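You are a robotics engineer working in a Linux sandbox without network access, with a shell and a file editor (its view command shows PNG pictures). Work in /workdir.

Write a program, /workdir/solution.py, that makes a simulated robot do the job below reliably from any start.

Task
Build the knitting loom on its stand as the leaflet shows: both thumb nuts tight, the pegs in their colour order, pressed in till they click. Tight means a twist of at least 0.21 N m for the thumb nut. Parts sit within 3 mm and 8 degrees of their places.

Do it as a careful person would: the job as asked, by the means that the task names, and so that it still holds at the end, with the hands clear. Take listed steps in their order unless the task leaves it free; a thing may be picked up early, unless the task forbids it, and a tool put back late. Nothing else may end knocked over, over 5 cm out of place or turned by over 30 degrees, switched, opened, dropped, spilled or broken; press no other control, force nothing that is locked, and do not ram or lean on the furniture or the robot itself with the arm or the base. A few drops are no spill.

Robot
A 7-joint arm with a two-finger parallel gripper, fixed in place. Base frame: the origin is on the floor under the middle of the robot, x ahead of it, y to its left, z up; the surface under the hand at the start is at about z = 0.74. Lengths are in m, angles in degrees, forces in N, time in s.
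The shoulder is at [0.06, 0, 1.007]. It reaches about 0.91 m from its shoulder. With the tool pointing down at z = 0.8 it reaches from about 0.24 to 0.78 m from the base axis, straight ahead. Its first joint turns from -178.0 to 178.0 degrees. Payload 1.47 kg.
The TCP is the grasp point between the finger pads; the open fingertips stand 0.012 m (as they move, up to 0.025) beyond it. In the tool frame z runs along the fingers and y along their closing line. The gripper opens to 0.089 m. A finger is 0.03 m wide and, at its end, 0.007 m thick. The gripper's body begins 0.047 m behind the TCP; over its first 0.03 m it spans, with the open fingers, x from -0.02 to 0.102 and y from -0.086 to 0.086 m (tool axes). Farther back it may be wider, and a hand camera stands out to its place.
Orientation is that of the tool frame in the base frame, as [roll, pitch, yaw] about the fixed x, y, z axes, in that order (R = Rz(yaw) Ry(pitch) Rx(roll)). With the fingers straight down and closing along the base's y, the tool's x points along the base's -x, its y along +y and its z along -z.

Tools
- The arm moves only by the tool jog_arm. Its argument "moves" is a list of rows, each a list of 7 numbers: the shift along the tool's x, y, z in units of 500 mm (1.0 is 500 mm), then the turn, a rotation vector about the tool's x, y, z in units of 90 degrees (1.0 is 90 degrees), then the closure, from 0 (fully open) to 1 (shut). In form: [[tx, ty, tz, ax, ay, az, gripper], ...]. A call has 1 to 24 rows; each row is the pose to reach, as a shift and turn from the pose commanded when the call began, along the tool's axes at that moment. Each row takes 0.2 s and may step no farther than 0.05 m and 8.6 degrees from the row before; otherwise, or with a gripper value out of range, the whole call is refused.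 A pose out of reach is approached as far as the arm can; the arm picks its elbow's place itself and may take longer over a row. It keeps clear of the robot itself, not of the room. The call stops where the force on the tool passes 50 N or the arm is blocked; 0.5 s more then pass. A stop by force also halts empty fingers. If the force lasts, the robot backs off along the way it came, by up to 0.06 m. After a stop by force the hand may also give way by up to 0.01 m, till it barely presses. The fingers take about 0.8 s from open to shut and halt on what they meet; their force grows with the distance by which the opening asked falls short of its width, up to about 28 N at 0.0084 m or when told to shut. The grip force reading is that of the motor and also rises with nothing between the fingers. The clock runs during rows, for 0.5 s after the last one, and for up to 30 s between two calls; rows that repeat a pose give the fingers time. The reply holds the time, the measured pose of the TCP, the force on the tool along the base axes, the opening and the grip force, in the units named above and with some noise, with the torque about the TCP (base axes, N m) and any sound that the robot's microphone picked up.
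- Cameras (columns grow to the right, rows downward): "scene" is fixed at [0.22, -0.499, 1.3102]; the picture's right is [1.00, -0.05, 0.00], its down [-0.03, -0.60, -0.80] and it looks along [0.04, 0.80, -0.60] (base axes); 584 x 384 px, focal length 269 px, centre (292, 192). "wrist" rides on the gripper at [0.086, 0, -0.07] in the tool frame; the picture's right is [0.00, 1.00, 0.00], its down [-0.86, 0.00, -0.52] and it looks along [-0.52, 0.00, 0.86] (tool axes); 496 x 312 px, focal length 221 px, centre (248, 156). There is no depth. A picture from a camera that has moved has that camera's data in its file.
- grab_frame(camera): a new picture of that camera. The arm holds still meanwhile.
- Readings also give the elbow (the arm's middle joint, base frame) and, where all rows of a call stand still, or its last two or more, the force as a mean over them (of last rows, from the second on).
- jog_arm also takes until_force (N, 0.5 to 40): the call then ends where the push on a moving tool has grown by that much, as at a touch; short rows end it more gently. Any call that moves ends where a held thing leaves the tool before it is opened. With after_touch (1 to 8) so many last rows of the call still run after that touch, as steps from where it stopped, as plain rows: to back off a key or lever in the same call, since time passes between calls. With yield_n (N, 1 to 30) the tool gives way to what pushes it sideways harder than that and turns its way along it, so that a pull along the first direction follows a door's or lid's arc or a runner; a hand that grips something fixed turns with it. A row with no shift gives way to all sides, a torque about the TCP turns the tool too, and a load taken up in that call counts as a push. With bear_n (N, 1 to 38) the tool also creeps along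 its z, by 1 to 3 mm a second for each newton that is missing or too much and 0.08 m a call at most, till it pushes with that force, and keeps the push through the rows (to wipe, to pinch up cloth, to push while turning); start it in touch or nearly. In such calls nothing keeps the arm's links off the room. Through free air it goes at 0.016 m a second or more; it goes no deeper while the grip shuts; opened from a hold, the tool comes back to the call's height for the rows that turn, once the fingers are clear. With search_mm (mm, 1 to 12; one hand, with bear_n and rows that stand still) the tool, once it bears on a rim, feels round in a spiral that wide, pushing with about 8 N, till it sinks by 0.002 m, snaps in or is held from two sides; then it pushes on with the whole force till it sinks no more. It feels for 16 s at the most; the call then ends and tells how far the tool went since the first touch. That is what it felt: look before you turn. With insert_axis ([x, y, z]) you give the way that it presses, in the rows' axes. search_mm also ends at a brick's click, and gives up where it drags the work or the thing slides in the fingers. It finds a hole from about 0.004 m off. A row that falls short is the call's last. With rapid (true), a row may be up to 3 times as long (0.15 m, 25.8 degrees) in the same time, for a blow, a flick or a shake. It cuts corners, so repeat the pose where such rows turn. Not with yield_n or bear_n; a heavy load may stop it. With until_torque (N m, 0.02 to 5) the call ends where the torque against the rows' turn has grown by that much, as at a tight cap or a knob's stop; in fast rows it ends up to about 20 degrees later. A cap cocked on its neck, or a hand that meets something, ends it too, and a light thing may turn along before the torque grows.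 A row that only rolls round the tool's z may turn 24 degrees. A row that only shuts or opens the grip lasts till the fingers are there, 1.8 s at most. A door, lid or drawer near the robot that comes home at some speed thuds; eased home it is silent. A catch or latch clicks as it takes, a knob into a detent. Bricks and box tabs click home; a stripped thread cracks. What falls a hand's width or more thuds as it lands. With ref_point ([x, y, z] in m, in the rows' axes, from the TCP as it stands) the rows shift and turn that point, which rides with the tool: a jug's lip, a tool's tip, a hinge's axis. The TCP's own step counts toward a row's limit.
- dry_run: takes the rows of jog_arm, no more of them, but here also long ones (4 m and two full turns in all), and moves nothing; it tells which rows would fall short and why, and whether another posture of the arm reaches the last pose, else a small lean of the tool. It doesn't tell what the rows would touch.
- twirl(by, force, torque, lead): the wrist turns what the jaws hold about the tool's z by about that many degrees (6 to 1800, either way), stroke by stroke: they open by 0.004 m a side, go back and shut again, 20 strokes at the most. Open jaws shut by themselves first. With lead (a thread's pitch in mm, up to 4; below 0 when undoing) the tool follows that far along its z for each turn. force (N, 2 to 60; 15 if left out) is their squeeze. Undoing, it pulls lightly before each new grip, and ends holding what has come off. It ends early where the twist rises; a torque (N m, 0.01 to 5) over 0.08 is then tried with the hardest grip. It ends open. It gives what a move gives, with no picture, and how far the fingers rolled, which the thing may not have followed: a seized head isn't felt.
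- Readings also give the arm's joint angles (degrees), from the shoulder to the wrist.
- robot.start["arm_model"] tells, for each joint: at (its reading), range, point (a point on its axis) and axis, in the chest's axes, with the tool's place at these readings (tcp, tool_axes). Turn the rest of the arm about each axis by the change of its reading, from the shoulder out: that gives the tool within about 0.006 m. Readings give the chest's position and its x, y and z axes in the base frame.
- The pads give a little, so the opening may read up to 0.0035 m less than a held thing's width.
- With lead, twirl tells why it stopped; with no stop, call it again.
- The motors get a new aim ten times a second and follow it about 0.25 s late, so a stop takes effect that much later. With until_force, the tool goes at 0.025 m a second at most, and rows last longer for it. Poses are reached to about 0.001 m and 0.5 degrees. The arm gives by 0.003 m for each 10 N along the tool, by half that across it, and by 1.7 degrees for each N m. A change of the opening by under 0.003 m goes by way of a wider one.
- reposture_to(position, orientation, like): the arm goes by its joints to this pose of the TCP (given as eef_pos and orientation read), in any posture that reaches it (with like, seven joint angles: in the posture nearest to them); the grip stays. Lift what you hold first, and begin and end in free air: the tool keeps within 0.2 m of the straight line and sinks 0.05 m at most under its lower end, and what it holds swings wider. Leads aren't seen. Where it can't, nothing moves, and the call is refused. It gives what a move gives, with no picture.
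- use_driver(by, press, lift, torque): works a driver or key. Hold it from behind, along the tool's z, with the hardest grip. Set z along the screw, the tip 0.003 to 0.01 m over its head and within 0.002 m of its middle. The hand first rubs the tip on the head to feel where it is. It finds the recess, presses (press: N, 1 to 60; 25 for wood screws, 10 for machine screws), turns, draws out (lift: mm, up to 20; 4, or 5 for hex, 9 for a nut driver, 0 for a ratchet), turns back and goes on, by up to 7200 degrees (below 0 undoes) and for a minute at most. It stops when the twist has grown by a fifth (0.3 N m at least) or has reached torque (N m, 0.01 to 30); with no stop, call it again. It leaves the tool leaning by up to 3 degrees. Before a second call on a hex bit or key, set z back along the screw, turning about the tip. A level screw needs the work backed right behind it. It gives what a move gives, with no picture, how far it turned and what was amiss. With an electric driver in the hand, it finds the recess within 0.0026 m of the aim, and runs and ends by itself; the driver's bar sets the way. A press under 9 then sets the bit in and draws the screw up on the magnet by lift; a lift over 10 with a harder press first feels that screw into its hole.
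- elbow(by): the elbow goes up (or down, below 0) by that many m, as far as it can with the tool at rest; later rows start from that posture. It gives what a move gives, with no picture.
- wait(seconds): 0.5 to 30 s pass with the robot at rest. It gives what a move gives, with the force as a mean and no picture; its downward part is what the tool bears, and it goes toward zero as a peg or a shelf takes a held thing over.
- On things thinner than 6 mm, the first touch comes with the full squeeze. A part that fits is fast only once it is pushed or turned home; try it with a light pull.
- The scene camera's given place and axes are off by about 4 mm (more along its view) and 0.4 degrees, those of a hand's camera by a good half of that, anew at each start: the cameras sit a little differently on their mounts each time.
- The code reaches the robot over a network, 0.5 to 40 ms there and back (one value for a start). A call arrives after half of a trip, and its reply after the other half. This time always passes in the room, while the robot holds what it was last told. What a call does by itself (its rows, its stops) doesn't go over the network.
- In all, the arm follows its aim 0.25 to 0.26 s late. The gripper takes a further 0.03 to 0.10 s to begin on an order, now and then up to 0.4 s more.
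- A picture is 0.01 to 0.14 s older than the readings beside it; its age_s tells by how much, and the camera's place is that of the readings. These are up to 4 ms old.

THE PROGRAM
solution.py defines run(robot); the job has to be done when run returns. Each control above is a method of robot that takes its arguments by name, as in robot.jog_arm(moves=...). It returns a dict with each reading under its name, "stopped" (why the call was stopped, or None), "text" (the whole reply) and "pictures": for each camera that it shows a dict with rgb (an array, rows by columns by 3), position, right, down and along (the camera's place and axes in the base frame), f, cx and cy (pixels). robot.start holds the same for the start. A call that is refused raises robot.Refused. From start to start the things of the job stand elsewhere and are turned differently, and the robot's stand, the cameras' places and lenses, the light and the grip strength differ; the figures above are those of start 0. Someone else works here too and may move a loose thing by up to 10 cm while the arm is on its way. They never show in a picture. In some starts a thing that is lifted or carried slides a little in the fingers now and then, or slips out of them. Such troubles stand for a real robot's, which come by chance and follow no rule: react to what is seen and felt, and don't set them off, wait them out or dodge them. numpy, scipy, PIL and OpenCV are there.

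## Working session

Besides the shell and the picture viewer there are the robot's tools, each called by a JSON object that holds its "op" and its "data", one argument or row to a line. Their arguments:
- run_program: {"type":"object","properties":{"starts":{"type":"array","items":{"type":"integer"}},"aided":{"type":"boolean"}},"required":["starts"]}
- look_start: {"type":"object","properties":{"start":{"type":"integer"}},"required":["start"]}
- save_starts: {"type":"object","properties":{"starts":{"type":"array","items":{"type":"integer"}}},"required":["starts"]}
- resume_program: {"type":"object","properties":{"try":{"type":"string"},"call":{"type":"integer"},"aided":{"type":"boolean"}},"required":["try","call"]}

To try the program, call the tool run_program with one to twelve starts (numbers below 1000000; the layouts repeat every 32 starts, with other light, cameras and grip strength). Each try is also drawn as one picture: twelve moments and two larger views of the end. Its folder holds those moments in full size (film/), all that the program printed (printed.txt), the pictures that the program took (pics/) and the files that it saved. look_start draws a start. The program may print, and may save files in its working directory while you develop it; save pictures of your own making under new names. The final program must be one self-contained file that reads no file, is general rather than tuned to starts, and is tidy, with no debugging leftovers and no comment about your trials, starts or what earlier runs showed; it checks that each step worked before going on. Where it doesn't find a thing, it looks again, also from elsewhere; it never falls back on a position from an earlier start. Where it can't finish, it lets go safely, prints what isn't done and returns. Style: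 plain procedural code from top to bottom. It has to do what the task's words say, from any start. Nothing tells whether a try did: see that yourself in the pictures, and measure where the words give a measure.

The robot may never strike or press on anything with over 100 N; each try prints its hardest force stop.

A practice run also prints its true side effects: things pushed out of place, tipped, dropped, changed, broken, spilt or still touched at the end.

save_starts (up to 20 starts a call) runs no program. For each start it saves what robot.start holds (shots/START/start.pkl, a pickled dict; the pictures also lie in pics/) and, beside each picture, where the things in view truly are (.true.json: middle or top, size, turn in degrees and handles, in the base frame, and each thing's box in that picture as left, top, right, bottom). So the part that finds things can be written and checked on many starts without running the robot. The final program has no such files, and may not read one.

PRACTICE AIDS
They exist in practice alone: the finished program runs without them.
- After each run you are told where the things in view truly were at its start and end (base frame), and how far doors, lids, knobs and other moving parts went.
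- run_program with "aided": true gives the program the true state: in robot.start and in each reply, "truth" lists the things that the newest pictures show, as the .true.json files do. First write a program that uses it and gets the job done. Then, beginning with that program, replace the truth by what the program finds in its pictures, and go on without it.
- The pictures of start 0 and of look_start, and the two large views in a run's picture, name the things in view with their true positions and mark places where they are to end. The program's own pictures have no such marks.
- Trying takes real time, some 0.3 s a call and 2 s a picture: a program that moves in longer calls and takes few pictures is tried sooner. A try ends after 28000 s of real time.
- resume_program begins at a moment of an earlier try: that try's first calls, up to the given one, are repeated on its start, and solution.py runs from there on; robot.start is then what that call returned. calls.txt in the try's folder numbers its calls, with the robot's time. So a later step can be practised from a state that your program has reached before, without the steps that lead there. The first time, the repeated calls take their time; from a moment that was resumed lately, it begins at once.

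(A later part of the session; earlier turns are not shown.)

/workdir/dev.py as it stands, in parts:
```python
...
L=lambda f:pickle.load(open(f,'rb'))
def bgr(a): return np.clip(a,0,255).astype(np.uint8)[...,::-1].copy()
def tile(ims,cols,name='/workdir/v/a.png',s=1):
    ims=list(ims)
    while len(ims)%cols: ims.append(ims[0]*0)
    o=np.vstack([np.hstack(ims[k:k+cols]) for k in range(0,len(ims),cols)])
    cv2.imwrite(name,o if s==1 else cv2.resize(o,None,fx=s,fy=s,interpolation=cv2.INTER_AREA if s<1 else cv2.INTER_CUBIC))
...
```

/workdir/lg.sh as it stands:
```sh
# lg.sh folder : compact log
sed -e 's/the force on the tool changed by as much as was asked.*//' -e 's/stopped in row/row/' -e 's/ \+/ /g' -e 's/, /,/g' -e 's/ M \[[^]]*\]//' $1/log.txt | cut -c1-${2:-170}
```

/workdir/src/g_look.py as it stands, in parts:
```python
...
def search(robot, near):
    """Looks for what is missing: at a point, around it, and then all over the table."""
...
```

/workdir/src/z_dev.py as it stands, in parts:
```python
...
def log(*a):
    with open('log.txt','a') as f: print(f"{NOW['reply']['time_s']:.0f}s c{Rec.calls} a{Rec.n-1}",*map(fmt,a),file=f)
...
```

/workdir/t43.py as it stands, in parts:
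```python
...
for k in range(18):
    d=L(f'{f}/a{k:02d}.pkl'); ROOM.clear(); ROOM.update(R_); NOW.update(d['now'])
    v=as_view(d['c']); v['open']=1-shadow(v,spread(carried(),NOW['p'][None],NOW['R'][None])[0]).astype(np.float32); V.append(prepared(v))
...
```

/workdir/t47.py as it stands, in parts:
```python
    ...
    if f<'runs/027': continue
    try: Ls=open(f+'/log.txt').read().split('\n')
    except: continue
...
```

{"op": "run_program", "data": {
  "starts": [322,323,328,330,334,338,339,340,341,342,343,351],
  "aided": true
}}

```text
start 322: the program ran to its end; ended at 1615 s after 844 calls; force stops 0; side effects: none; picture: runs/039_start322/film.png
truly, at the start (base frame, m): loom ring middle [0.231, 0.429, 0.756], turned 146.0 degrees; wooden sleeve middle [0.458, 0.118, 0.776], turned 100.0 degrees; wooden sleeve middle [0.475, 0.03, 0.776], turned -122.0 degrees; thumb nut middle [0.34, 0.107, 0.747], turned -9.0 degrees; thumb nut middle [0.247, 0.201, 0.747], turned -23.0 degrees; pink loom peg middle [0.395, 0.207, 0.755], turned 86.0 degrees; teal loom peg middle [0.745, 0.034, 0.746], turned 134.0 degrees; yellow loom peg middle [0.391, 0.057, 0.763], turned -136.0 degrees; pink loom peg middle [0.626, -0.078, 0.763], turned -99.0 degrees; teal loom peg middle [0.606, 0.17, 0.755], turned 39.0 degrees; yellow loom peg middle [0.672, 0.266, 0.763], turned -14.0 degrees; pink loom peg middle [0.649, -0.017, 0.763], turned 172.0 degrees; teal loom peg middle [0.58, 0.05, 0.755], turned 40.0 degrees; yellow loom peg middle [0.613, 0.322, 0.763], turned -78.0 degrees; pink loom peg middle [0.687, 0.198, 0.755], turned 56.0 degrees; teal loom peg middle [0.763, 0.204, 0.763], turned -114.0 degrees
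truly, at the end (base frame, m): loom ring middle [0.487, 0.283, 0.829], turned 135.0 degrees; wooden sleeve middle [0.412, 0.357, 0.794], turned 130.0 degrees; thumb nut middle [0.561, 0.208, 0.843], turned -59.0 degrees; thumb nut middle [0.412, 0.357, 0.843], turned -47.0 degrees; pink loom peg middle [0.439, 0.311, 0.848], turned -74.0 degrees; teal loom peg middle [0.542, 0.283, 0.848], turned -74.0 degrees; yellow loom peg middle [0.439, 0.256, 0.848], turned -31.0 degrees; pink loom peg middle [0.534, 0.256, 0.848], turned -52.0 degrees; teal loom peg middle [0.487, 0.228, 0.848], turned 120.0 degrees; yellow loom peg middle [0.535, 0.311, 0.848], turned -59.0 degrees; pink loom peg middle [0.514, 0.331, 0.848], turned -154.0 degrees; teal loom peg middle [0.432, 0.283, 0.848], turned -25.0 degrees; yellow loom peg middle [0.46, 0.331, 0.848], turned -33.0 degrees; pink loom peg middle [0.459, 0.235, 0.848], turned -136.0 degrees; teal loom peg middle [0.487, 0.338, 0.848], turned -99.0 degrees; yellow loom peg middle [0.514, 0.235, 0.848], turned 179.0 degrees
Mishap: the nut isn't in the grip
Mishap: the peg isn't in the grip
Mishap: the peg isn't in the grip
Mishap: there is no way to grip a teal peg
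The loom is built.

start 323: the program ran to its end; ended at 1617 s after 902 calls; force stops 0; side effects: none; picture: runs/039_start323/film.png
truly, at the start (base frame, m): loom ring middle [0.246, 0.593, 0.756], turned -173.0 degrees; wooden sleeve middle [0.319, 0.443, 0.776], turned -19.0 degrees; wooden sleeve middle [0.49, 0.103, 0.767], turned -175.0 degrees; thumb nut middle [0.352, 0.236, 0.747], turned 27.0 degrees; thumb nut middle [0.425, 0.26, 0.756], turned 22.0 degrees; pink loom peg middle [0.524, 0.182, 0.755], turned -133.0 degrees; teal loom peg middle [0.604, 0.049, 0.763], turned 130.0 degrees; yellow loom peg middle [0.498, 0.264, 0.755], turned -102.0 degrees; pink loom peg middle [0.647, 0.074, 0.763], turned 98.0 degrees; teal loom peg middle [0.605, 0.286, 0.774], turned 0.0 degrees; yellow loom peg middle [0.678, 0.343, 0.754], turned 122.0 degrees; pink loom peg middle [0.663, 0.127, 0.763], turned 158.0 degrees; teal loom peg middle [0.71, 0.205, 0.754], turned -137.0 degrees; yellow loom peg middle [0.538, 0.061, 0.746], turned -129.0 degrees; pink loom peg middle [0.587, 0.102, 0.754], turned 68.0 degrees; teal loom peg middle [0.426, 0.179, 0.763], turned -156.0 degrees
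truly, at the end (base frame, m): loom ring middle [0.488, 0.423, 0.829], turned 135.0 degrees; thumb nut middle [0.561, 0.349, 0.843], turned 3.0 degrees; thumb nut middle [0.413, 0.497, 0.843], turned 37.0 degrees; pink loom peg middle [0.536, 0.396, 0.849], turned 134.0 degrees; teal loom peg middle [0.543, 0.423, 0.848], turned -156.0 degrees; yellow loom peg middle [0.441, 0.396, 0.849], turned 133.0 degrees; pink loom peg middle [0.44, 0.451, 0.848], turned 144.0 degrees; teal loom peg middle [0.488, 0.368, 0.848], turned -30.0 degrees; yellow loom peg middle [0.536, 0.451, 0.848], turned -151.0 degrees; pink loom peg middle [0.461, 0.376, 0.848], turned -172.0 degrees; teal loom peg middle [0.488, 0.478, 0.848], turned -107.0 degrees; yellow loom peg middle [0.516, 0.376, 0.848], turned -100.0 degrees; pink loom peg middle [0.515, 0.471, 0.848], turned 45.0 degrees; teal loom peg middle [0.433, 0.423, 0.849], turned -110.0 degrees; yellow loom peg middle [0.461, 0.471, 0.848], turned 30.0 degrees; loom stand middle [0.487, 0.423, 0.801], turned -45.0 degrees
Mishap: the ring isn't in the grip
Mishap: the nut isn't in the grip
Mishap: a part is no longer where it was
Mishap: the peg isn't in the grip
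The loom is built.

start 328: the program ran to its end; ended at 2942 s after 1842 calls; force stops 0; side effects: none; picture: runs/039_start328/film.png
truly, at the start (base frame, m): loom ring middle [0.271, 0.517, 0.755], turned 24.0 degrees; wooden sleeve middle [0.39, 0.273, 0.776], turned 86.0 degrees; wooden sleeve middle [0.535, 0.125, 0.776], turned -112.0 degrees; thumb nut middle [0.4, 0.184, 0.747], turned -20.0 degrees; thumb nut middle [0.489, 0.102, 0.747], turned 90.0 degrees; pink loom peg middle [0.557, 0.197, 0.755], turned 85.0 degrees; teal loom peg middle [0.459, 0.135, 0.763], turned 92.0 degrees; yellow loom peg middle [0.689, 0.059, 0.755], turned 156.0 degrees; pink loom peg middle [0.79, 0.093, 0.763], turned -153.0 degrees; teal loom peg middle [0.696, -0.014, 0.763], turned 146.0 degrees; yellow loom peg middle [0.554, 0.054, 0.763], turned -44.0 degrees; pink loom peg middle [0.763, 0.114, 0.763], turned -55.0 degrees; teal loom peg middle [0.746, 0.029, 0.763], turned 116.0 degrees; yellow loom peg middle [0.616, 0.038, 0.755], turned -103.0 degrees; pink loom peg middle [0.763, 0.313, 0.763], turned 149.0 degrees; teal loom peg middle [0.782, 0.147, 0.754], turned 26.0 degrees
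truly, at the end (base frame, m): loom ring middle [0.558, 0.352, 0.829], turned -45.0 degrees; wooden sleeve middle [0.632, 0.278, 0.794], turned 71.0 degrees; wooden sleeve middle [0.483, 0.425, 0.794], turned -70.0 degrees; thumb nut middle [0.632, 0.278, 0.843], turned -19.0 degrees; thumb nut middle [0.484, 0.426, 0.843], turned 153.0 degrees; pink loom peg middle [0.585, 0.4, 0.848], turned 120.0 degrees; teal loom peg middle [0.503, 0.353, 0.849], turned 152.0 degrees; yellow loom peg middle [0.605, 0.381, 0.849], turned -148.0 degrees; pink loom peg middle [0.51, 0.38, 0.848], turned -168.0 degrees; teal loom peg middle [0.613, 0.352, 0.848], turned -153.0 degrees; yellow loom peg middle [0.586, 0.305, 0.849], turned -28.0 degrees; pink loom peg middle [0.606, 0.325, 0.848], turned 5.0 degrees; teal loom peg middle [0.558, 0.297, 0.848], turned 102.0 degrees; yellow loom peg middle [0.511, 0.325, 0.849], turned 123.0 degrees; pink loom peg middle [0.531, 0.305, 0.849], turned 163.0 degrees; teal loom peg middle [0.558, 0.407, 0.848], turned 46.0 degrees
Mishap: the ring isn't in the grip
Mishap: the nut isn't in the grip
Mishap: the peg isn't in the grip
Mishap: the peg isn't in the grip
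The loom is built.

start 330: the program ran to its end; ended at 1395 s after 767 calls; force stops 0; side effects: none; picture: runs/039_start330/film.png
truly, at the start (base frame, m): loom ring middle [0.268, 0.629, 0.756], turned 66.0 degrees; wooden sleeve middle [0.397, 0.431, 0.776], turned -60.0 degrees; wooden sleeve middle [0.767, 0.194, 0.767], turned -94.0 degrees; thumb nut middle [0.376, 0.544, 0.756], turned 47.0 degrees; pink loom peg middle [0.548, 0.214, 0.75], turned 131.0 degrees; teal loom peg middle [0.586, 0.245, 0.755], turned -146.0 degrees; yellow loom peg middle [0.453, 0.453, 0.755], turned -42.0 degrees; pink loom peg middle [0.74, 0.228, 0.763], turned -65.0 degrees; teal loom peg middle [0.483, 0.267, 0.763], turned -32.0 degrees; yellow loom peg middle [0.862, 0.35, 0.763], turned -48.0 degrees; pink loom peg middle [0.344, 0.414, 0.763], turned 58.0 degrees; teal loom peg middle [0.623, 0.173, 0.755], turned 52.0 degrees; yellow loom peg middle [0.839, 0.298, 0.763], turned -13.0 degrees; pink loom peg middle [0.707, 0.181, 0.763], turned 151.0 degrees; teal loom peg middle [0.653, 0.382, 0.763], turned 112.0 degrees; yellow loom peg middle [0.837, 0.397, 0.746], turned 150.0 degrees
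truly, at the end (base frame, m): loom ring middle [0.557, 0.494, 0.829], turned 135.0 degrees; wooden sleeve middle [0.631, 0.419, 0.794], turned -84.0 degrees; wooden sleeve middle [0.483, 0.569, 0.794], turned -83.0 degrees; thumb nut middle [0.63, 0.419, 0.843], turned -9.0 degrees; thumb nut middle [0.483, 0.568, 0.843], turned -32.0 degrees; pink loom peg middle [0.605, 0.466, 0.849], turned 151.0 degrees; teal loom peg middle [0.613, 0.493, 0.848], turned 76.0 degrees; yellow loom peg middle [0.584, 0.446, 0.848], turned -151.0 degrees; pink loom peg middle [0.585, 0.541, 0.848], turned -36.0 degrees; teal loom peg middle [0.502, 0.494, 0.848], turned 14.0 degrees; yellow loom peg middle [0.53, 0.542, 0.849], turned -32.0 degrees; pink loom peg middle [0.529, 0.446, 0.849], turned 44.0 degrees; teal loom peg middle [0.557, 0.439, 0.848], turned 150.0 degrees; yellow loom peg middle [0.51, 0.467, 0.85], turned -25.0 degrees; pink loom peg middle [0.51, 0.522, 0.849], turned -180.0 degrees; teal loom peg middle [0.557, 0.549, 0.848], turned -31.0 degrees
Mishap: the nut isn't in the grip
Mishap: the peg isn't in the grip
Mishap: the peg isn't in the grip
The loom is built.

start 334: the program ran to its end; ended at 1690 s after 931 calls; force stops 0; side effects: none; picture: runs/039_start334/film.png
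truly, at the start (base frame, m): loom ring middle [0.117, 0.628, 0.756], turned 176.0 degrees; wooden sleeve middle [0.321, 0.218, 0.767], turned 24.0 degrees; wooden sleeve middle [0.223, 0.395, 0.776], turned 30.0 degrees; thumb nut middle [0.218, 0.331, 0.747], turned 7.0 degrees; thumb nut middle [0.141, 0.417, 0.751], turned -38.0 degrees; pink loom peg middle [0.405, 0.222, 0.755], turned -141.0 degrees; teal loom peg middle [0.608, 0.344, 0.754], turned 137.0 degrees; yellow loom peg middle [0.36, 0.2, 0.763], turned 127.0 degrees; pink loom peg middle [0.258, 0.369, 0.755], turned 86.0 degrees; teal loom peg middle [0.558, 0.118, 0.763], turned -125.0 degrees; yellow loom peg middle [0.485, 0.138, 0.755], turned 148.0 degrees; pink loom peg middle [0.395, 0.151, 0.763], turned 100.0 degrees; teal loom peg middle [0.569, 0.169, 0.763], turned 155.0 degrees; yellow loom peg middle [0.27, 0.422, 0.755], turned -71.0 degrees; pink loom peg middle [0.504, 0.103, 0.763], turned -129.0 degrees; teal loom peg middle [0.498, 0.28, 0.761], turned -98.0 degrees
truly, at the end (base frame, m): loom ring middle [0.381, 0.459, 0.829], turned 135.0 degrees; wooden sleeve middle [0.305, 0.532, 0.794], turned 51.0 degrees; wooden sleeve middle [0.455, 0.384, 0.794], turned 0.0 degrees; thumb nut middle [0.455, 0.385, 0.843], turned -16.0 degrees; thumb nut middle [0.306, 0.533, 0.843], turned 81.0 degrees; pink loom peg middle [0.409, 0.507, 0.848], turned 151.0 degrees; teal loom peg middle [0.381, 0.404, 0.848], turned -120.0 degrees; yellow loom peg middle [0.429, 0.486, 0.848], turned -101.0 degrees; pink loom peg middle [0.354, 0.411, 0.848], turned 76.0 degrees; teal loom peg middle [0.326, 0.459, 0.849], turned -65.0 degrees; yellow loom peg middle [0.354, 0.506, 0.848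], turned 46.0 degrees; pink loom peg middle [0.429, 0.431, 0.849], turned 117.0 degrees; teal loom peg middle [0.436, 0.459, 0.848], turned -146.0 degrees; yellow loom peg middle [0.334, 0.431, 0.848], turned 122.0 degrees; pink loom peg middle [0.334, 0.486, 0.849], turned -84.0 degrees; teal loom peg middle [0.381, 0.514, 0.848], turned 150.0 degrees
Mishap: the ring isn't in the grip
Mishap: the nut isn't in the grip
Mishap: the peg isn't in the grip
The loom is built.

start 338: the program ran to its end; ended at 1518 s after 800 calls; force stops 0; side effects: none; picture: runs/039_start338/film.png
truly, at the start (base frame, m): loom ring middle [0.297, 0.458, 0.756], turned -153.0 degrees; wooden sleeve middle [0.499, 0.098, 0.749], turned 137.0 degrees; wooden sleeve middle [0.735, -0.048, 0.767], turned 56.0 degrees; thumb nut middle [0.436, 0.217, 0.756], turned -135.0 degrees; thumb nut middle [0.534, 0.059, 0.747], turned -179.0 degrees; pink loom peg middle [0.759, 0.036, 0.763], turned -114.0 degrees; teal loom peg middle [0.647, 0.028, 0.755], turned -167.0 degrees; yellow loom peg middle [0.583, 0.177, 0.755], turned -94.0 degrees; pink loom peg middle [0.678, 0.009, 0.755], turned 66.0 degrees; teal loom peg middle [0.596, 0.033, 0.763], turned -110.0 degrees; yellow loom peg middle [0.582, 0.123, 0.755], turned -5.0 degrees; pink loom peg middle [0.774, 0.089, 0.755], turned -122.0 degrees; teal loom peg middle [0.668, -0.048, 0.763], turned 7.0 degrees; yellow loom peg middle [0.872, 0.083, 0.763], turned 103.0 degrees; pink loom peg middle [0.851, 0.235, 0.763], turned -161.0 degrees; teal loom peg middle [0.814, 0.262, 0.763], turned -54.0 degrees
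truly, at the end (base frame, m): loom ring middle [0.592, 0.318, 0.829], turned 135.0 degrees; wooden sleeve middle [0.518, 0.392, 0.794], turned 110.0 degrees; thumb nut middle [0.518, 0.392, 0.843], turned -137.0 degrees; thumb nut middle [0.666, 0.243, 0.843], turned -78.0 degrees; pink loom peg middle [0.64, 0.29, 0.848], turned -118.0 degrees; teal loom peg middle [0.592, 0.263, 0.848], turned -178.0 degrees; yellow loom peg middle [0.62, 0.27, 0.848], turned -168.0 degrees; pink loom peg middle [0.62, 0.365, 0.849], turned 121.0 degrees; teal loom peg middle [0.538, 0.318, 0.849], turned -33.0 degrees; yellow loom peg middle [0.565, 0.366, 0.848], turned 32.0 degrees; pink loom peg middle [0.545, 0.345, 0.849], turned 177.0 degrees; teal loom peg middle [0.647, 0.318, 0.849], turned 80.0 degrees; yellow loom peg middle [0.545, 0.29, 0.848], turned 133.0 degrees; pink loom peg middle [0.565, 0.27, 0.849], turned -160.0 degrees; teal loom peg middle [0.593, 0.373, 0.849], turned -39.0 degrees; yellow loom peg middle [0.64, 0.345, 0.848], turned 150.0 degrees
Mishap: the nut isn't in the grip
Mishap: the nut isn't in the grip
Mishap: the peg isn't in the grip
The loom is built.

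start 339: the program ran to its end; ended at 1618 s after 1009 calls; force stops 0; side effects: loom teal peg on the floor; picture: runs/039_start339/film.png
truly, at the start (base frame, m): loom ring middle [0.24, 0.647, 0.754], turned -73.0 degrees; wooden sleeve middle [0.513, 0.296, 0.776], turned -55.0 degrees; wooden sleeve middle [0.352, 0.482, 0.776], turned 62.0 degrees; thumb nut middle [0.288, 0.395, 0.747], turned 51.0 degrees; thumb nut middle [0.583, 0.166, 0.756], turned 50.0 degrees; pink loom peg middle [0.791, 0.322, 0.763], turned -28.0 degrees; teal loom peg middle [0.408, 0.38, 0.755], turned -151.0 degrees; yellow loom peg middle [0.815, 0.257, 0.763], turned -90.0 degrees; pink loom peg middle [0.532, 0.267, 0.755], turned 32.0 degrees; teal loom peg middle [0.624, 0.333, 0.755], turned 143.0 degrees; yellow loom peg middle [0.816, 0.355, 0.746], turned 112.0 degrees; pink loom peg middle [0.721, 0.187, 0.763], turned 174.0 degrees; teal loom peg middle [0.516, 0.199, 0.755], turned 149.0 degrees; yellow loom peg middle [0.381, 0.315, 0.746], turned 48.0 degrees; pink loom peg middle [0.779, 0.267, 0.763], turned -45.0 degrees; teal loom peg middle [0.409, 0.236, 0.763], turned 30.0 degrees
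truly, at the end (base frame, m): loom ring middle [0.522, 0.459, 0.829], turned -45.0 degrees; wooden sleeve middle [0.448, 0.532, 0.794], turned -25.0 degrees; wooden sleeve middle [0.595, 0.385, 0.794], turned 32.0 degrees; thumb nut middle [0.596, 0.384, 0.843], turned -62.0 degrees; thumb nut middle [0.447, 0.532, 0.843], turned 132.0 degrees; pink loom peg middle [0.57, 0.432, 0.849], turned -12.0 degrees; yellow loom peg middle [0.815, 0.257, 0.763], turned -90.0 degrees; pink loom peg middle [0.474, 0.486, 0.849], turned -120.0 degrees; teal loom peg middle [0.522, 0.514, 0.849], turned 62.0 degrees; yellow loom peg middle [0.816, 0.355, 0.746], turned 112.0 degrees; pink loom peg middle [0.494, 0.411, 0.848], turned -157.0 degrees; teal loom peg middle [0.522, 0.404, 0.848], turned -145.0 degrees; yellow loom peg middle [0.374, 0.305, 0.746], turned 47.0 degrees; pink loom peg middle [0.549, 0.507, 0.849], turned -31.0 degrees; teal loom peg middle [0.467, 0.459, 0.849], turned 75.0 degrees; yellow loom peg middle [0.59, 0.1, 0.763], turned 127.0 degrees
Mishap: the ring isn't in the grip
Mishap: a part is no longer where it was
Mishap: the nut isn't in the grip
Mishap: the nut isn't in the grip
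Mishap: a part is no longer where it was
Mishap: a part is no longer where it was
Stopped: a teal peg is nowhere to be found
Not done: 1 x teal peg.
Not done: 4 x yellow peg.

start 340: the program ran to its end; ended at 2181 s after 1501 calls; force stops 0; side effects: loom pink peg on the floor; picture: runs/039_start340/film.png
truly, at the start (base frame, m): loom ring middle [0.262, 0.59, 0.756], turned -59.0 degrees; wooden sleeve middle [0.226, 0.354, 0.776], turned -27.0 degrees; wooden sleeve middle [0.339, 0.353, 0.776], turned -25.0 degrees; thumb nut middle [0.411, 0.276, 0.756], turned -124.0 degrees; thumb nut middle [0.32, 0.194, 0.747], turned 24.0 degrees; pink loom peg middle [0.544, 0.07, 0.755], turned 70.0 degrees; teal loom peg middle [0.66, 0.189, 0.755], turned -125.0 degrees; yellow loom peg middle [0.744, 0.311, 0.746], turned -45.0 degrees; pink loom peg middle [0.351, 0.274, 0.755], turned -68.0 degrees; teal loom peg middle [0.762, 0.215, 0.763], turned 42.0 degrees; yellow loom peg middle [0.487, 0.137, 0.755], turned -100.0 degrees; pink loom peg middle [0.616, 0.38, 0.763], turned 96.0 degrees; teal loom peg middle [0.596, 0.176, 0.755], turned 49.0 degrees; yellow loom peg middle [0.678, 0.162, 0.763], turned 130.0 degrees; pink loom peg middle [0.581, 0.03, 0.763], turned 168.0 degrees; teal loom peg middle [0.506, 0.047, 0.763], turned -89.0 degrees
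truly, at the end (base frame, m): loom ring middle [0.45, 0.389, 0.829], turned -45.0 degrees; wooden sleeve middle [0.376, 0.462, 0.794], turned -52.0 degrees; wooden sleeve middle [0.525, 0.314, 0.794], turned -37.0 degrees; thumb nut middle [0.525, 0.314, 0.843], turned -8.0 degrees; teal loom peg middle [0.66, 0.189, 0.755], turned -125.0 degrees; teal loom peg middle [0.762, 0.215, 0.763], turned 42.0 degrees; yellow loom peg middle [0.487, 0.137, 0.755], turned -100.0 degrees; yellow loom peg middle [0.678, 0.162, 0.763], turned 130.0 degrees; teal loom peg middle [0.506, 0.047, 0.763], turned -89.0 degrees; loom stand middle [0.451, 0.388, 0.801], turned -45.0 degrees; loom project board middle [0.416, 0.352, 0.751], turned -45.0 degrees
Mishap: the ring isn't in the grip
Mishap: the nut isn't in the grip
Mishap: the nut isn't in the grip
Mishap: the peg isn't in the grip
Mishap: the peg isn't in the grip
Mishap: a peg can't be pushed
Stopped: a pink peg is nowhere to be found
Not done: 1 x pink peg.
Not done: 4 x teal peg.
Not done: 4 x yellow peg.

start 341: the program ran to its end; ended at 1550 s after 841 calls; force stops 0; side effects: none; picture: runs/039_start341/film.png
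truly, at the start (base frame, m): loom ring middle [0.242, 0.522, 0.756], turned -126.0 degrees; wooden sleeve middle [0.304, 0.243, 0.767], turned 167.0 degrees; wooden sleeve middle [0.609, -0.036, 0.767], turned -162.0 degrees; thumb nut middle [0.281, 0.292, 0.756], turned 45.0 degrees; thumb nut middle [0.48, 0.118, 0.756], turned -67.0 degrees; pink loom peg middle [0.769, 0.217, 0.763], turned -78.0 degrees; teal loom peg middle [0.53, 0.064, 0.755], turned 130.0 degrees; yellow loom peg middle [0.645, 0.014, 0.763], turned -42.0 degrees; pink loom peg middle [0.389, 0.288, 0.755], turned -179.0 degrees; teal loom peg middle [0.786, 0.18, 0.763], turned -141.0 degrees; yellow loom peg middle [0.57, 0.202, 0.755], turned 102.0 degrees; pink loom peg middle [0.675, 0.049, 0.763], turned 6.0 degrees; teal loom peg middle [0.503, 0.047, 0.763], turned -60.0 degrees; yellow loom peg middle [0.753, 0.271, 0.763], turned -49.0 degrees; pink loom peg middle [0.666, 0.185, 0.755], turned -140.0 degrees; teal loom peg middle [0.627, 0.361, 0.763], turned -85.0 degrees
truly, at the end (base frame, m): loom ring middle [0.487, 0.353, 0.829], turned 135.0 degrees; wooden sleeve middle [0.412, 0.427, 0.794], turned 159.0 degrees; thumb nut middle [0.413, 0.427, 0.843], turned -2.0 degrees; thumb nut middle [0.561, 0.278, 0.843], turned -62.0 degrees; pink loom peg middle [0.515, 0.401, 0.849], turned -49.0 degrees; teal loom peg middle [0.542, 0.353, 0.848], turned 28.0 degrees; yellow loom peg middle [0.514, 0.306, 0.849], turned -12.0 degrees; pink loom peg middle [0.534, 0.325, 0.848], turned 121.0 degrees; teal loom peg middle [0.487, 0.408, 0.849], turned -125.0 degrees; yellow loom peg middle [0.535, 0.381, 0.848], turned -110.0 degrees; pink loom peg middle [0.439,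 0.381, 0.849], turned 50.0 degrees; teal loom peg middle [0.487, 0.298, 0.848], turned -90.0 degrees; yellow loom peg middle [0.44, 0.326, 0.849], turned -32.0 degrees; pink loom peg middle [0.459, 0.306, 0.849], turned 175.0 degrees; teal loom peg middle [0.432, 0.354, 0.849], turned -20.0 degrees; yellow loom peg middle [0.46, 0.401, 0.848], turned 108.0 degrees
Mishap: the nut isn't in the grip
Mishap: the nut isn't in the grip
Mishap: the peg isn't in the grip
The loom is built.

start 342: the program ran to its end; ended at 612 s after 468 calls; force stops 0; side effects: none; picture: runs/039_start342/film.png
truly, at the start (base frame, m): loom ring middle [0.324, 0.451, 0.756], turned 43.0 degrees; wooden sleeve middle [0.282, 0.258, 0.767], turned -170.0 degrees; wooden sleeve middle [0.482, 0.205, 0.776], turned 65.0 degrees; thumb nut middle [0.35, 0.269, 0.756], turned 43.0 degrees; thumb nut middle [0.597, -0.021, 0.756], turned -81.0 degrees; pink loom peg middle [0.798, 0.221, 0.763], turned -152.0 degrees; teal loom peg middle [0.41, 0.136, 0.75], turned 144.0 degrees; yellow loom peg middle [0.468, 0.075, 0.746], turned 48.0 degrees; pink loom peg middle [0.709, 0.041, 0.763], turned -66.0 degrees; teal loom peg middle [0.691, 0.164, 0.755], turned -139.0 degrees; yellow loom peg middle [0.787, 0.078, 0.763], turned 115.0 degrees; pink loom peg middle [0.638, 0.354, 0.763], turned 42.0 degrees; teal loom peg middle [0.798, 0.123, 0.763], turned 123.0 degrees; yellow loom peg middle [0.56, -0.041, 0.763], turned 131.0 degrees; pink loom peg middle [0.753, 0.018, 0.763], turned 116.0 degrees; teal loom peg middle [0.536, 0.016, 0.763], turned -86.0 degrees
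truly, at the end (base frame, m): loom ring middle [0.416, 0.415, 0.811], turned 21.0 degrees; wooden sleeve middle [0.596, 0.242, 0.794], turned -174.0 degrees; wooden sleeve middle [0.447, 0.391, 0.794], turned 68.0 degrees; thumb nut middle [0.35, 0.269, 0.756], turned 43.0 degrees; thumb nut middle [0.597, -0.021, 0.756], turned -81.0 degrees; pink loom peg middle [0.798, 0.221, 0.763], turned -152.0 degrees; teal loom peg middle [0.41, 0.137, 0.75], turned 140.0 degrees; yellow loom peg middle [0.468, 0.075, 0.746], turned 48.0 degrees; pink loom peg middle [0.709, 0.041, 0.763], turned -66.0 degrees; yellow loom peg middle [0.787, 0.078, 0.763], turned 115.0 degrees; pink loom peg middle [0.638, 0.354, 0.763], turned 42.0 degrees; teal loom peg middle [0.798, 0.123, 0.763], turned 123.0 degrees; yellow loom peg middle [0.56, -0.041, 0.763], turned 131.0 degrees; pink loom peg middle [0.753, 0.018, 0.763], turned 116.0 degrees; teal loom peg middle [0.536, 0.016, 0.763], turned -86.0 degrees; yellow loom peg middle [0.668, 0.241, 0.755], turned 139.0 degrees
Mishap: the ring isn't in the grip
Stopped: a wood ring is nowhere to be found
Not done: 1 x wood ring.
Not done: 2 x yellow nut.
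Not done: 4 x pink peg.
Not done: 4 x teal peg.
Not done: 4 x yellow peg.

start 343: the program ran to its end; ended at 644 s after 495 calls; force stops 0; side effects: none; picture: runs/039_start343/film.png
truly, at the start (base frame, m): loom ring middle [0.257, 0.626, 0.756], turned -58.0 degrees; wooden sleeve middle [0.297, 0.313, 0.767], turned 104.0 degrees; wooden sleeve middle [0.5, 0.111, 0.767], turned 18.0 degrees; thumb nut middle [0.282, 0.363, 0.756], turned 167.0 degrees; thumb nut middle [0.342, 0.258, 0.747], turned 47.0 degrees; pink loom peg middle [0.602, 0.088, 0.763], turned 150.0 degrees; teal loom peg middle [0.715, 0.356, 0.763], turned 132.0 degrees; yellow loom peg middle [0.364, 0.382, 0.755], turned 127.0 degrees; pink loom peg middle [0.746, 0.226, 0.763], turned 86.0 degrees; teal loom peg middle [0.403, 0.318, 0.755], turned -145.0 degrees; yellow loom peg middle [0.47, 0.147, 0.763], turned -158.0 degrees; pink loom peg middle [0.796, 0.254, 0.746], turned 160.0 degrees; teal loom peg middle [0.439, 0.207, 0.755], turned -173.0 degrees; yellow loom peg middle [0.409, 0.221, 0.763], turned -70.0 degrees; pink loom peg middle [0.476, 0.28, 0.755], turned 17.0 degrees; teal loom peg middle [0.608, 0.47, 0.763], turned 125.0 degrees
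truly, at the end (base frame, m): loom ring middle [0.427, 0.544, 0.807], turned -16.0 degrees; wooden sleeve middle [0.561, 0.349, 0.794], turned 33.0 degrees; thumb nut middle [0.282, 0.363, 0.756], turned 167.0 degrees; thumb nut middle [0.342, 0.258, 0.747], turned 47.0 degrees; pink loom peg middle [0.602, 0.088, 0.763], turned 150.0 degrees; teal loom peg middle [0.715, 0.356, 0.763], turned 132.0 degrees; yellow loom peg middle [0.364, 0.382, 0.755], turned 127.0 degrees; pink loom peg middle [0.746, 0.226, 0.763], turned 86.0 degrees; teal loom peg middle [0.403, 0.318, 0.755], turned -145.0 degrees; yellow loom peg middle [0.47, 0.147, 0.763], turned -158.0 degrees; pink loom peg middle [0.796, 0.254, 0.746], turned 160.0 degrees; teal loom peg middle [0.439, 0.207, 0.755], turned -173.0 degrees; yellow loom peg middle [0.409, 0.221, 0.763], turned -70.0 degrees; pink loom peg middle [0.476, 0.28, 0.755], turned 17.0 degrees; teal loom peg middle [0.608, 0.47, 0.763], turned 125.0 degrees; yellow loom peg middle [0.609, 0.166, 0.755], turned 42.0 degrees
Mishap: the ring isn't in the grip
Stopped: a wood ring is nowhere to be found
Not done: 1 x wood ring.
Not done: 2 x yellow nut.
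Not done: 4 x pink peg.
Not done: 4 x teal peg.
Not done: 4 x yellow peg.

start 351: the program ran to its end; ended at 1355 s after 622 calls; force stops 0; side effects: none; picture: runs/039_start351/film.png
truly, at the start (base frame, m): loom ring middle [0.266, 0.654, 0.755], turned 134.0 degrees; wooden sleeve middle [0.342, 0.398, 0.776], turned 149.0 degrees; wooden sleeve middle [0.353, 0.265, 0.767], turned -35.0 degrees; thumb nut middle [0.488, 0.17, 0.756], turned 121.0 degrees; thumb nut middle [0.605, 0.243, 0.756], turned 68.0 degrees; pink loom peg middle [0.613, 0.08, 0.763], turned -67.0 degrees; teal loom peg middle [0.614, 0.328, 0.755], turned -131.0 degrees; yellow loom peg middle [0.387, 0.187, 0.763], turned -109.0 degrees; pink loom peg middle [0.623, 0.445, 0.763], turned 80.0 degrees; teal loom peg middle [0.536, 0.153, 0.755], turned -93.0 degrees; yellow loom peg middle [0.565, 0.27, 0.755], turned 88.0 degrees; pink loom peg middle [0.458, 0.276, 0.755], turned -109.0 degrees; teal loom peg middle [0.585, 0.096, 0.754], turned 3.0 degrees; yellow loom peg middle [0.653, 0.372, 0.755], turned 6.0 degrees; pink loom peg middle [0.59, 0.299, 0.755], turned -48.0 degrees; teal loom peg middle [0.743, 0.224, 0.763], turned -71.0 degrees
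truly, at the end (base frame, m): loom ring middle [0.486, 0.422, 0.829], turned 136.0 degrees; wooden sleeve middle [0.412, 0.496, 0.794], turned 149.0 degrees; wooden sleeve middle [0.561, 0.348, 0.794], turned -48.0 degrees; thumb nut middle [0.561, 0.348, 0.843], turned 129.0 degrees; thumb nut middle [0.412, 0.496, 0.843], turned 58.0 degrees; pink loom peg middle [0.46, 0.374, 0.848], turned -36.0 degrees; yellow loom peg middle [0.387, 0.187, 0.763], turned -109.0 degrees; pink loom peg middle [0.563, 0.49, 0.751], turned 152.0 degrees; teal loom peg middle [0.537, 0.153, 0.755], turned -93.0 degrees; yellow loom peg middle [0.315, 0.594, 0.755], turned -114.0 degrees; pink loom peg middle [0.514, 0.471, 0.849], turned 135.0 degrees; teal loom peg middle [0.586, 0.096, 0.754], turned 3.0 degrees; yellow loom peg middle [0.654, 0.373, 0.755], turned 6.0 degrees; pink loom peg middle [0.439, 0.45, 0.849], turned 152.0 degrees; teal loom peg middle [0.743, 0.224, 0.763], turned -71.0 degrees; yellow loom peg middle [0.779, 0.187, 0.763], turned -148.0 degrees
Mishap: the ring isn't in the grip
Mishap: the nut isn't in the grip
Mishap: the peg isn't in the grip
Mishap: there is no way to grip a pink peg
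Stopped: dev no way
Not done: 1 x pink peg.
Not done: 4 x teal peg.
Not done: 4 x yellow peg.
```

```bash
cd /workdir; for n in 322 323 328 334 339 340 342 343 351; do echo == $n; sh lg.sh runs/039_start$n 120 | awk '/INJECT/{f=1} f' | grep -E "INJECT|TROUBLE|PUSH|NOWAY|gone|blocked|MOVE wring|search [123]" | cut -d' ' -f1,3- | sed -e 's/-> .*//' -e 's/ real.*//' | tr '\n' '|' | cut -c1-1500; echo; done
```

```text
== 322
269s a36 INJECT ynut(0.000,-0.092,0.097 t0 az71)|276s a37 TROUBLE the nut isn't in the grip|807s a68 INJECT ppeg(0.016,-0.002,0.164 t0 az30)|813s a69 TROUBLE the peg isn't in the grip|1309s a107 TROUBLE the peg isn't in the grip|1332s a111 NOWAY tpeg(-0.042,0.013,0.118 t5 az-164) 41s|1384s a117 TROUBLE there is no way to grip a teal peg|

== 323
201s a30 INJECT wring(-0.208,0.014,0.150 t0 az-8)|208s a31 TROUBLE the ring isn't in the grip|234s a39 search 1 8 16|294s a57 search 2 18 17|302s a59 MOVE wring(-0.208,0.003,0.026 t6 az180) lean 0 w 31 open 46 |356s a64 INJECT ynut(-0.016,-0.001,0.171 t0 az131)|362s a65 TROUBLE the nut isn't in the grip|630s a81 TROUBLE a part is no longer where it was|1181s a119 INJECT tpeg(0.147,0.093,0.197 t66 az-109)|1189s a120 TROUBLE the peg isn't in the grip|1226s a126 PUSH tpeg(0.168,0.072,0.016 t88 az137) [ -0. -28.05 0. ] 15|

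== 328
186s a28 INJECT wring(-0.212,0.024,0.148 t4 az168)|192s a29 TROUBLE the ring isn't in the grip|224s a38 search 1 9 16|284s a56 search 2 18 17|292s a58 MOVE wring(-0.190,0.006,0.027 t7 az179) lean 0 w 31 open 46 |350s a63 INJECT ynut(-0.057,-0.004,0.121 t1 az-14)|356s a64 TROUBLE the nut isn't in the grip|2093s a261 INJECT ppeg(0.098,0.107,0.142 t0 az97)|2099s a262 TROUBLE the peg isn't in the grip|2193s a270 PUSH ppeg(0.118,0.175,0.007 t90 az17) [45.83 -0. 0. ] 8|2242s a275 PUSH ppeg(0.118,0.174,0.007 t88 az5) [63.23 5.4 0. ] 22|2290s a280 PUSH ppeg(0.126,0.177,0.006 t88 az9) [54.07 -0. 0. ] 22|2339s a285 PUSH ppeg(0.148,0.179,0.006 t88 az-10) [ 31.43 -31.43 0. ] 60|2382s a288 PUSH ppeg(0.159,0.168,0.006 t86 az-8) [ 0. -23.61 0. ] 15|2443s a294 TROUBLE the peg isn't in the grip|

== 334
203s a28 INJECT wring(-0.098,0.053,0.163 t0 az-76)|209s a29 TROUBLE the ring isn't in the grip|235s a35 PUSH wring(-0.099,0.059,0.034 t0 az53) [ 26.46 -19.71 0. ] 0|295s a42 MOVE wring(-0.077,0.040,0.034 t0 az-78) lean 0 w 31 open 46 |611s a60 INJECT ynut(-0.156,0.013,0.129 t0 az-24)|618s a61 TROUBLE the nut isn't in the grip|638s a65 gone tpeg(0.211,0.007,0.022 t62 az-128) 0.19 1.64|1186s a96 PUSH tpeg(0.205,0.014,0.017 t77 az-163) [-50.67 0. 0. ] 0|1225s a101 PUSH tpeg(0.180,0.012,0.016 t85 az-162) [-39.04 0. 0. ] 8|1395s a115 INJECT ypeg(0.085,-0.018,0.205 t0 az165)|1403s a116 TROUBLE the peg isn't in the grip|

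== 339
207s a30 INJECT wring(-0.167,0.048,0.177 t2 az163)|213s a31 TROUBLE the ring isn't in the grip|243s a41 search 1 10 16|303s a59 search 2 18 17|311s a61 MOVE wring(-0.177,0.026,0.029 t6 az179) lean 0 w 31 open 46 |350s a66 gone ynut(0.252,-0.113,0.016 t0 az108) 0.00 1.03|350s a66 TROUBLE a part is no longer where it was|381s a71 INJECT ynut(-0.010,-0.011,0.172 t0 az36)|387s a72 TROUBLE the nut isn't in the grip|459s a83 TROUBLE the nut isn't in the grip|494s a90 TROUBLE a part is no longer where it was|735s a102 gone tpeg(-0.023,-0.086,0.016 t89 az164) 0.00 0.74|735s a102 TROUBLE a part is no longer where it was|750s a106 gone ypeg(0.004,-0.151,0.007 t85 az180) 0.02 0.91|763s a111 search 1 10 16|823s a129 search 2 18 16|858s a139 search 3 28 16|1387s a175 search 1 8 16|1444s a193 search 2 18 16|1480s a203 search 3 28 16|1583s a223 search 2 18 16|1612s a232 search 3 27 16|

== 340
199s a28 INJECT wring(-0.183,0.063,0.152 t0 az125)|206s a29 TROUBLE the ring isn't in the grip|241s a39 search 1 10 16|301s a57 search 2 18 17|309s a59 MOVE wring(-0.177,0.076,0.029 t6 az180) lean 0 w 31 open 46 |369s a64 TROUBLE the nut isn't in the grip|415s a71 INJECT ynut(0.101,0.043,0.135 t0 az64)|420s a72 TROUBLE the nut isn't in the grip|464s a80 gone ppeg(0.012,-0.101,0.016 t89 az-113) 0.00 1.46|464s a80 search 1 8 16|526s a98 search 2 18 16|571s a108 search 3 28 16|601s a118 search 1 10 16|659s a136 search 2 18 16|705s a146 search 3 28 16|972s a165 search 1 8 16|1030s a183 search 2 18 16|1077s a193 search 3 28 16|1314s a203 INJECT ppeg(0.124,-0.009,0.139 t0 az-59)|1321s a204 TROUBLE the peg isn't in the grip|1354s a213 search 1 9 16|1415s a231 search 2 18 16|1459s a241 search 3 28 16|1553s a248 TROUBLE the peg isn't in the grip|1585s a256 search 1 8 16|1650s a274 search 2 18 16|1700s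 a284 search 3 28 16|1700s a284 PUSH ppeg(0.206,-0.047,0.016 t86 az-168) [-68.66 0. 0. ] 8|1752s a293 search 1 8 16|1813s a311 search 2 18 16|1858s a321 search 3 28 16|1858s a321 TROUBLE a peg can't be pushed|1927s a331 search 1 8 16|1985s a349 search 2 18 16|2027s a359 search 3 28 16|2127s a379 search 2 18 16|2175s a389 search 3 28 16|

== 342
194s a28 INJECT wring(-0.143,0.032,0.148 t0 az113)|200s a29 TROUBLE the ring isn't in the grip|232s a39 search 1 10 16|298s a57 search 2 18 16|357s a67 search 3 28 16|386s a75 search 1 8 16|446s a93 search 2 18 16|500s a103 search 3 28 16|560s a121 search 2 18 16|605s a131 search 3 28 16|

== 343
242s a33 INJECT wring(-0.141,0.067,0.150 t0 az84)|249s a34 TROUBLE the ring isn't in the grip|276s a42 search 1 8 16|336s a60 search 2 18 16|388s a70 search 3 28 16|416s a78 search 1 8 16|479s a96 search 2 18 16|526s a106 search 3 28 16|589s a124 search 2 18 16|637s a134 search 3 28 16|

== 351
187s a28 INJECT wring(-0.008,0.054,0.139 t0 az-153)|193s a29 TROUBLE the ring isn't in the grip|216s a35 MOVE wring(-0.015,0.083,0.034 t0 az88) lean 0 w 31 open 46 |312s a46 INJECT ynut(-0.180,0.020,0.107 t0 az22)|318s a47 TROUBLE the nut isn't in the grip|812s a70 INJECT ppeg(0.001,0.117,0.157 t0 az-179)|820s a71 TROUBLE the peg isn't in the grip|912s a82 PUSH tpeg(0.159,0.073,0.016 t86 az-175) [ 0. -13.09 0. ] 8|970s a87 PUSH tpeg(0.161,0.064,0.016 t84 az-171) [-0. 14.87 0. ] 22|1025s a92 PUSH tpeg(0.160,0.066,0.016 t83 az-171) [-2.08 13.44 0. ] 30|1273s a111 NOWAY ppeg(0.008,0.152,0.012 t102 az123) 148s|1322s a115 TROUBLE there is no way to grip a pink peg|1322s a115 NOWAY ppeg(0.008,0.153,0.011 t103 az124) 174s|
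```

```bash
cd /workdir && python3 - <<'E'
from dev import *
import re
ims=[]
for n in (342,343):
    f=f'runs/039_start{n}'
    a=int(re.search(r' a(\d+) TROUBLE',open(f+'/log.txt').read()).group(1))
    for k in (a+1,a+2,a+3):
        d=L(f'{f}/a{k:02d}.pkl'); im=bgr(d['c']['rgb']); cv2.putText(im,f'{n} a{k}',(4,16),0,.6,(0,0,255),2); ims.append(im)
    print(n,a,[t for t in d['truth'] if 'ring' in t['name']])
tile(ims,3,s=.8)
E
```

```text
342 29 [{'name': 'loom ring', 'centre': [0.416, 0.415, 0.811], 'size': [0.239, 0.139, 0.014], 'yaw': 21.0, 'tilt': 59, 'foot_top_z': [0.717, 0.906]}]
343 34 [{'name': 'loom ring', 'centre': [0.427, 0.544, 0.807], 'size': [0.239, 0.139, 0.014], 'yaw': -16.0, 'tilt': 53, 'foot_top_z': [0.724, 0.889]}]
```

View /workdir/v/a.png

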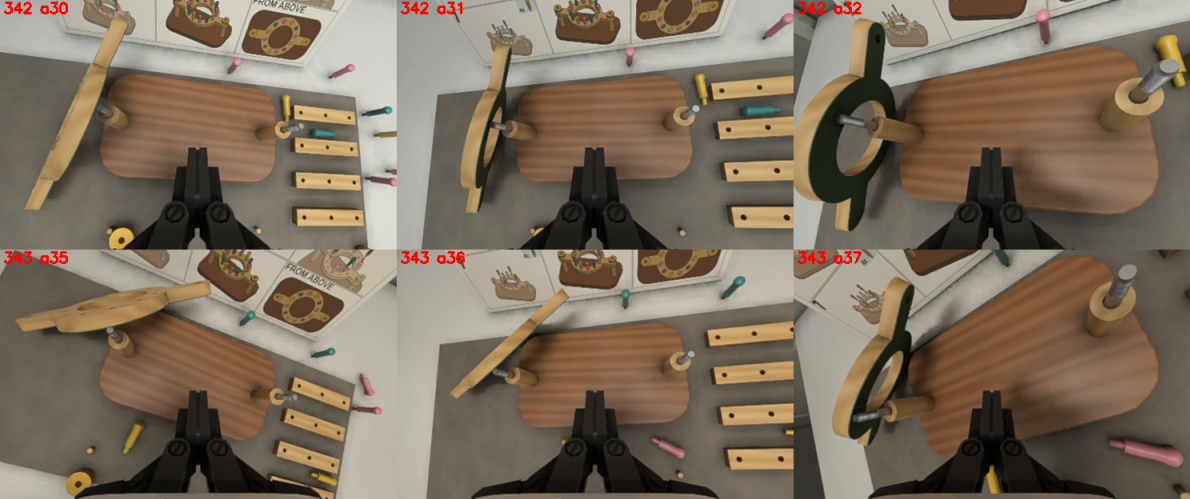

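```bash
cd /workdir && ls && ls runs | tail -30 && cat lg.sh && cat final.py
```

```text
build.sh
casts.pkl
dev.py
dir.txt
e1.py
e2.py
e3.py
e4.py
e5.py
e6.py
fake.py
final.py
geo.py
k_arm.py
k_find0.py
k_see.py
k_t.py
lay
lg.sh
lg2.sh
lib0.py
mk.py
mkstate.py
mont.py
o1.txt
o2.txt
old
pics
prof
runs
shots
solution.py
src
start0
sub.py
t1.py
t10.py
t11.py
t12.py
t13.py
t14.py
t15.py
t16.py
t17.py
t18.py
t19.py
t2.py
t20.py
t21.py
t22.py
t23.py
t24.py
t25.py
t26.py
t27.py
t28.py
t29.py
t3.py
t30.py
t31.py
t32.py
t33.py
t34.py
t35.py
t36.py
t37.py
t38.py
t39.py
t4.py
t40.py
t41.py
t42.py
t43.py
t44.py
t45.py
t46.py
t47.py
t48.py
t49.py
t5.py
t6.py
t7.py
t8.py
t9.py
tab.py
tab2.py
tmp
v
037_start267
037_start268
037_start271
037_start273
037_start285
038_start288
038_start290
038_start291
038_start296
038_start298
038_start301
038_start302
038_start306
038_start307
038_start313
038_start315
038_start318
039_start322
039_start323
039_start328
039_start330
039_start334
039_start338
039_start339
039_start340
039_start341
039_start342
039_start343
039_start351
x17_start46
# lg.sh folder : compact log
sed -e 's/the force on the tool changed by as much as was asked.*//' -e 's/stopped in row/row/' -e 's/ \+/ /g' -e 's/, /,/g' -e 's/ M \[[^]]*\]//' $1/log.txt | cut -c1-${2:-170}
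# final.py [out] : builds the final solution.py
import sys,glob,ast,re,collections
s=''.join(open(f).read() for f in sorted(glob.glob('/workdir/src/[a-y]_*.py')))
out=[]
for l in s.split('\n'):
    if '#dev' in l:
        rest=l.split('#dev')[1].strip()
        if rest: out.append(re.match(' *',l).group(0)+rest)
    else: out.append(l.rstrip())
s=re.sub(r'\n{4,}','\n\n\n','\n'.join(out)).rstrip()+'\n'
t=ast.parse(s); open(sys.argv[1] if len(sys.argv)>1 else '/workdir/solution.py','w').write(s)
loads=collections.Counter(n.id for n in ast.walk(t) if isinstance(n,ast.Name) and isinstance(n.ctx,ast.Load))
import builtins
top=set()
for n in t.body:
    names=[n.name] if isinstance(n,(ast.FunctionDef,ast.ClassDef)) else [x.id for x in ast.walk(n) if isinstance(x,ast.Name) and isinstance(x.ctx,ast.Store)] if isinstance(n,ast.Assign) else [(a.asname or a.name) for a in n.names] if isinstance(n,(ast.Import,ast.ImportFrom)) else []
    top|=set(names)
    for k in names:
        if not loads[k] and k!='run': print('unused',k)
for f in t.body:
    if isinstance(f,ast.FunctionDef):
        st={x.id for x in ast.walk(f) if isinstance(x,ast.Name) and isinstance(x.ctx,ast.Store)}|{a.arg for x in ast.walk(f) if isinstance(x,ast.arguments) for a in x.args+([x.vararg] if x.vararg else [])+([x.kwarg] if x.kwarg else [])}|{x.name for x in ast.walk(f) if isinstance(x,(ast.FunctionDef,ast.ExceptHandler)) and x is not f and x.name}
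        ld={x.id for x in ast.walk(f) if isinstance(x,ast.Name) and isinstance(x.ctx,ast.Load)}
        if st-ld-{'_'}: print('unused local',f.name,st-ld-{'_'})
        if ld-st-top-set(dir(builtins)): print('UNDEFINED',f.name,ld-st-top-set(dir(builtins)))
        if st&top: print('shadows',f.name,st&top)
for k,l in enumerate(s.split('\n')):
    if len(l)>120: print('long',k+1,len(l),l.strip()[:60])
print(s.count('\n'),'lines')
```

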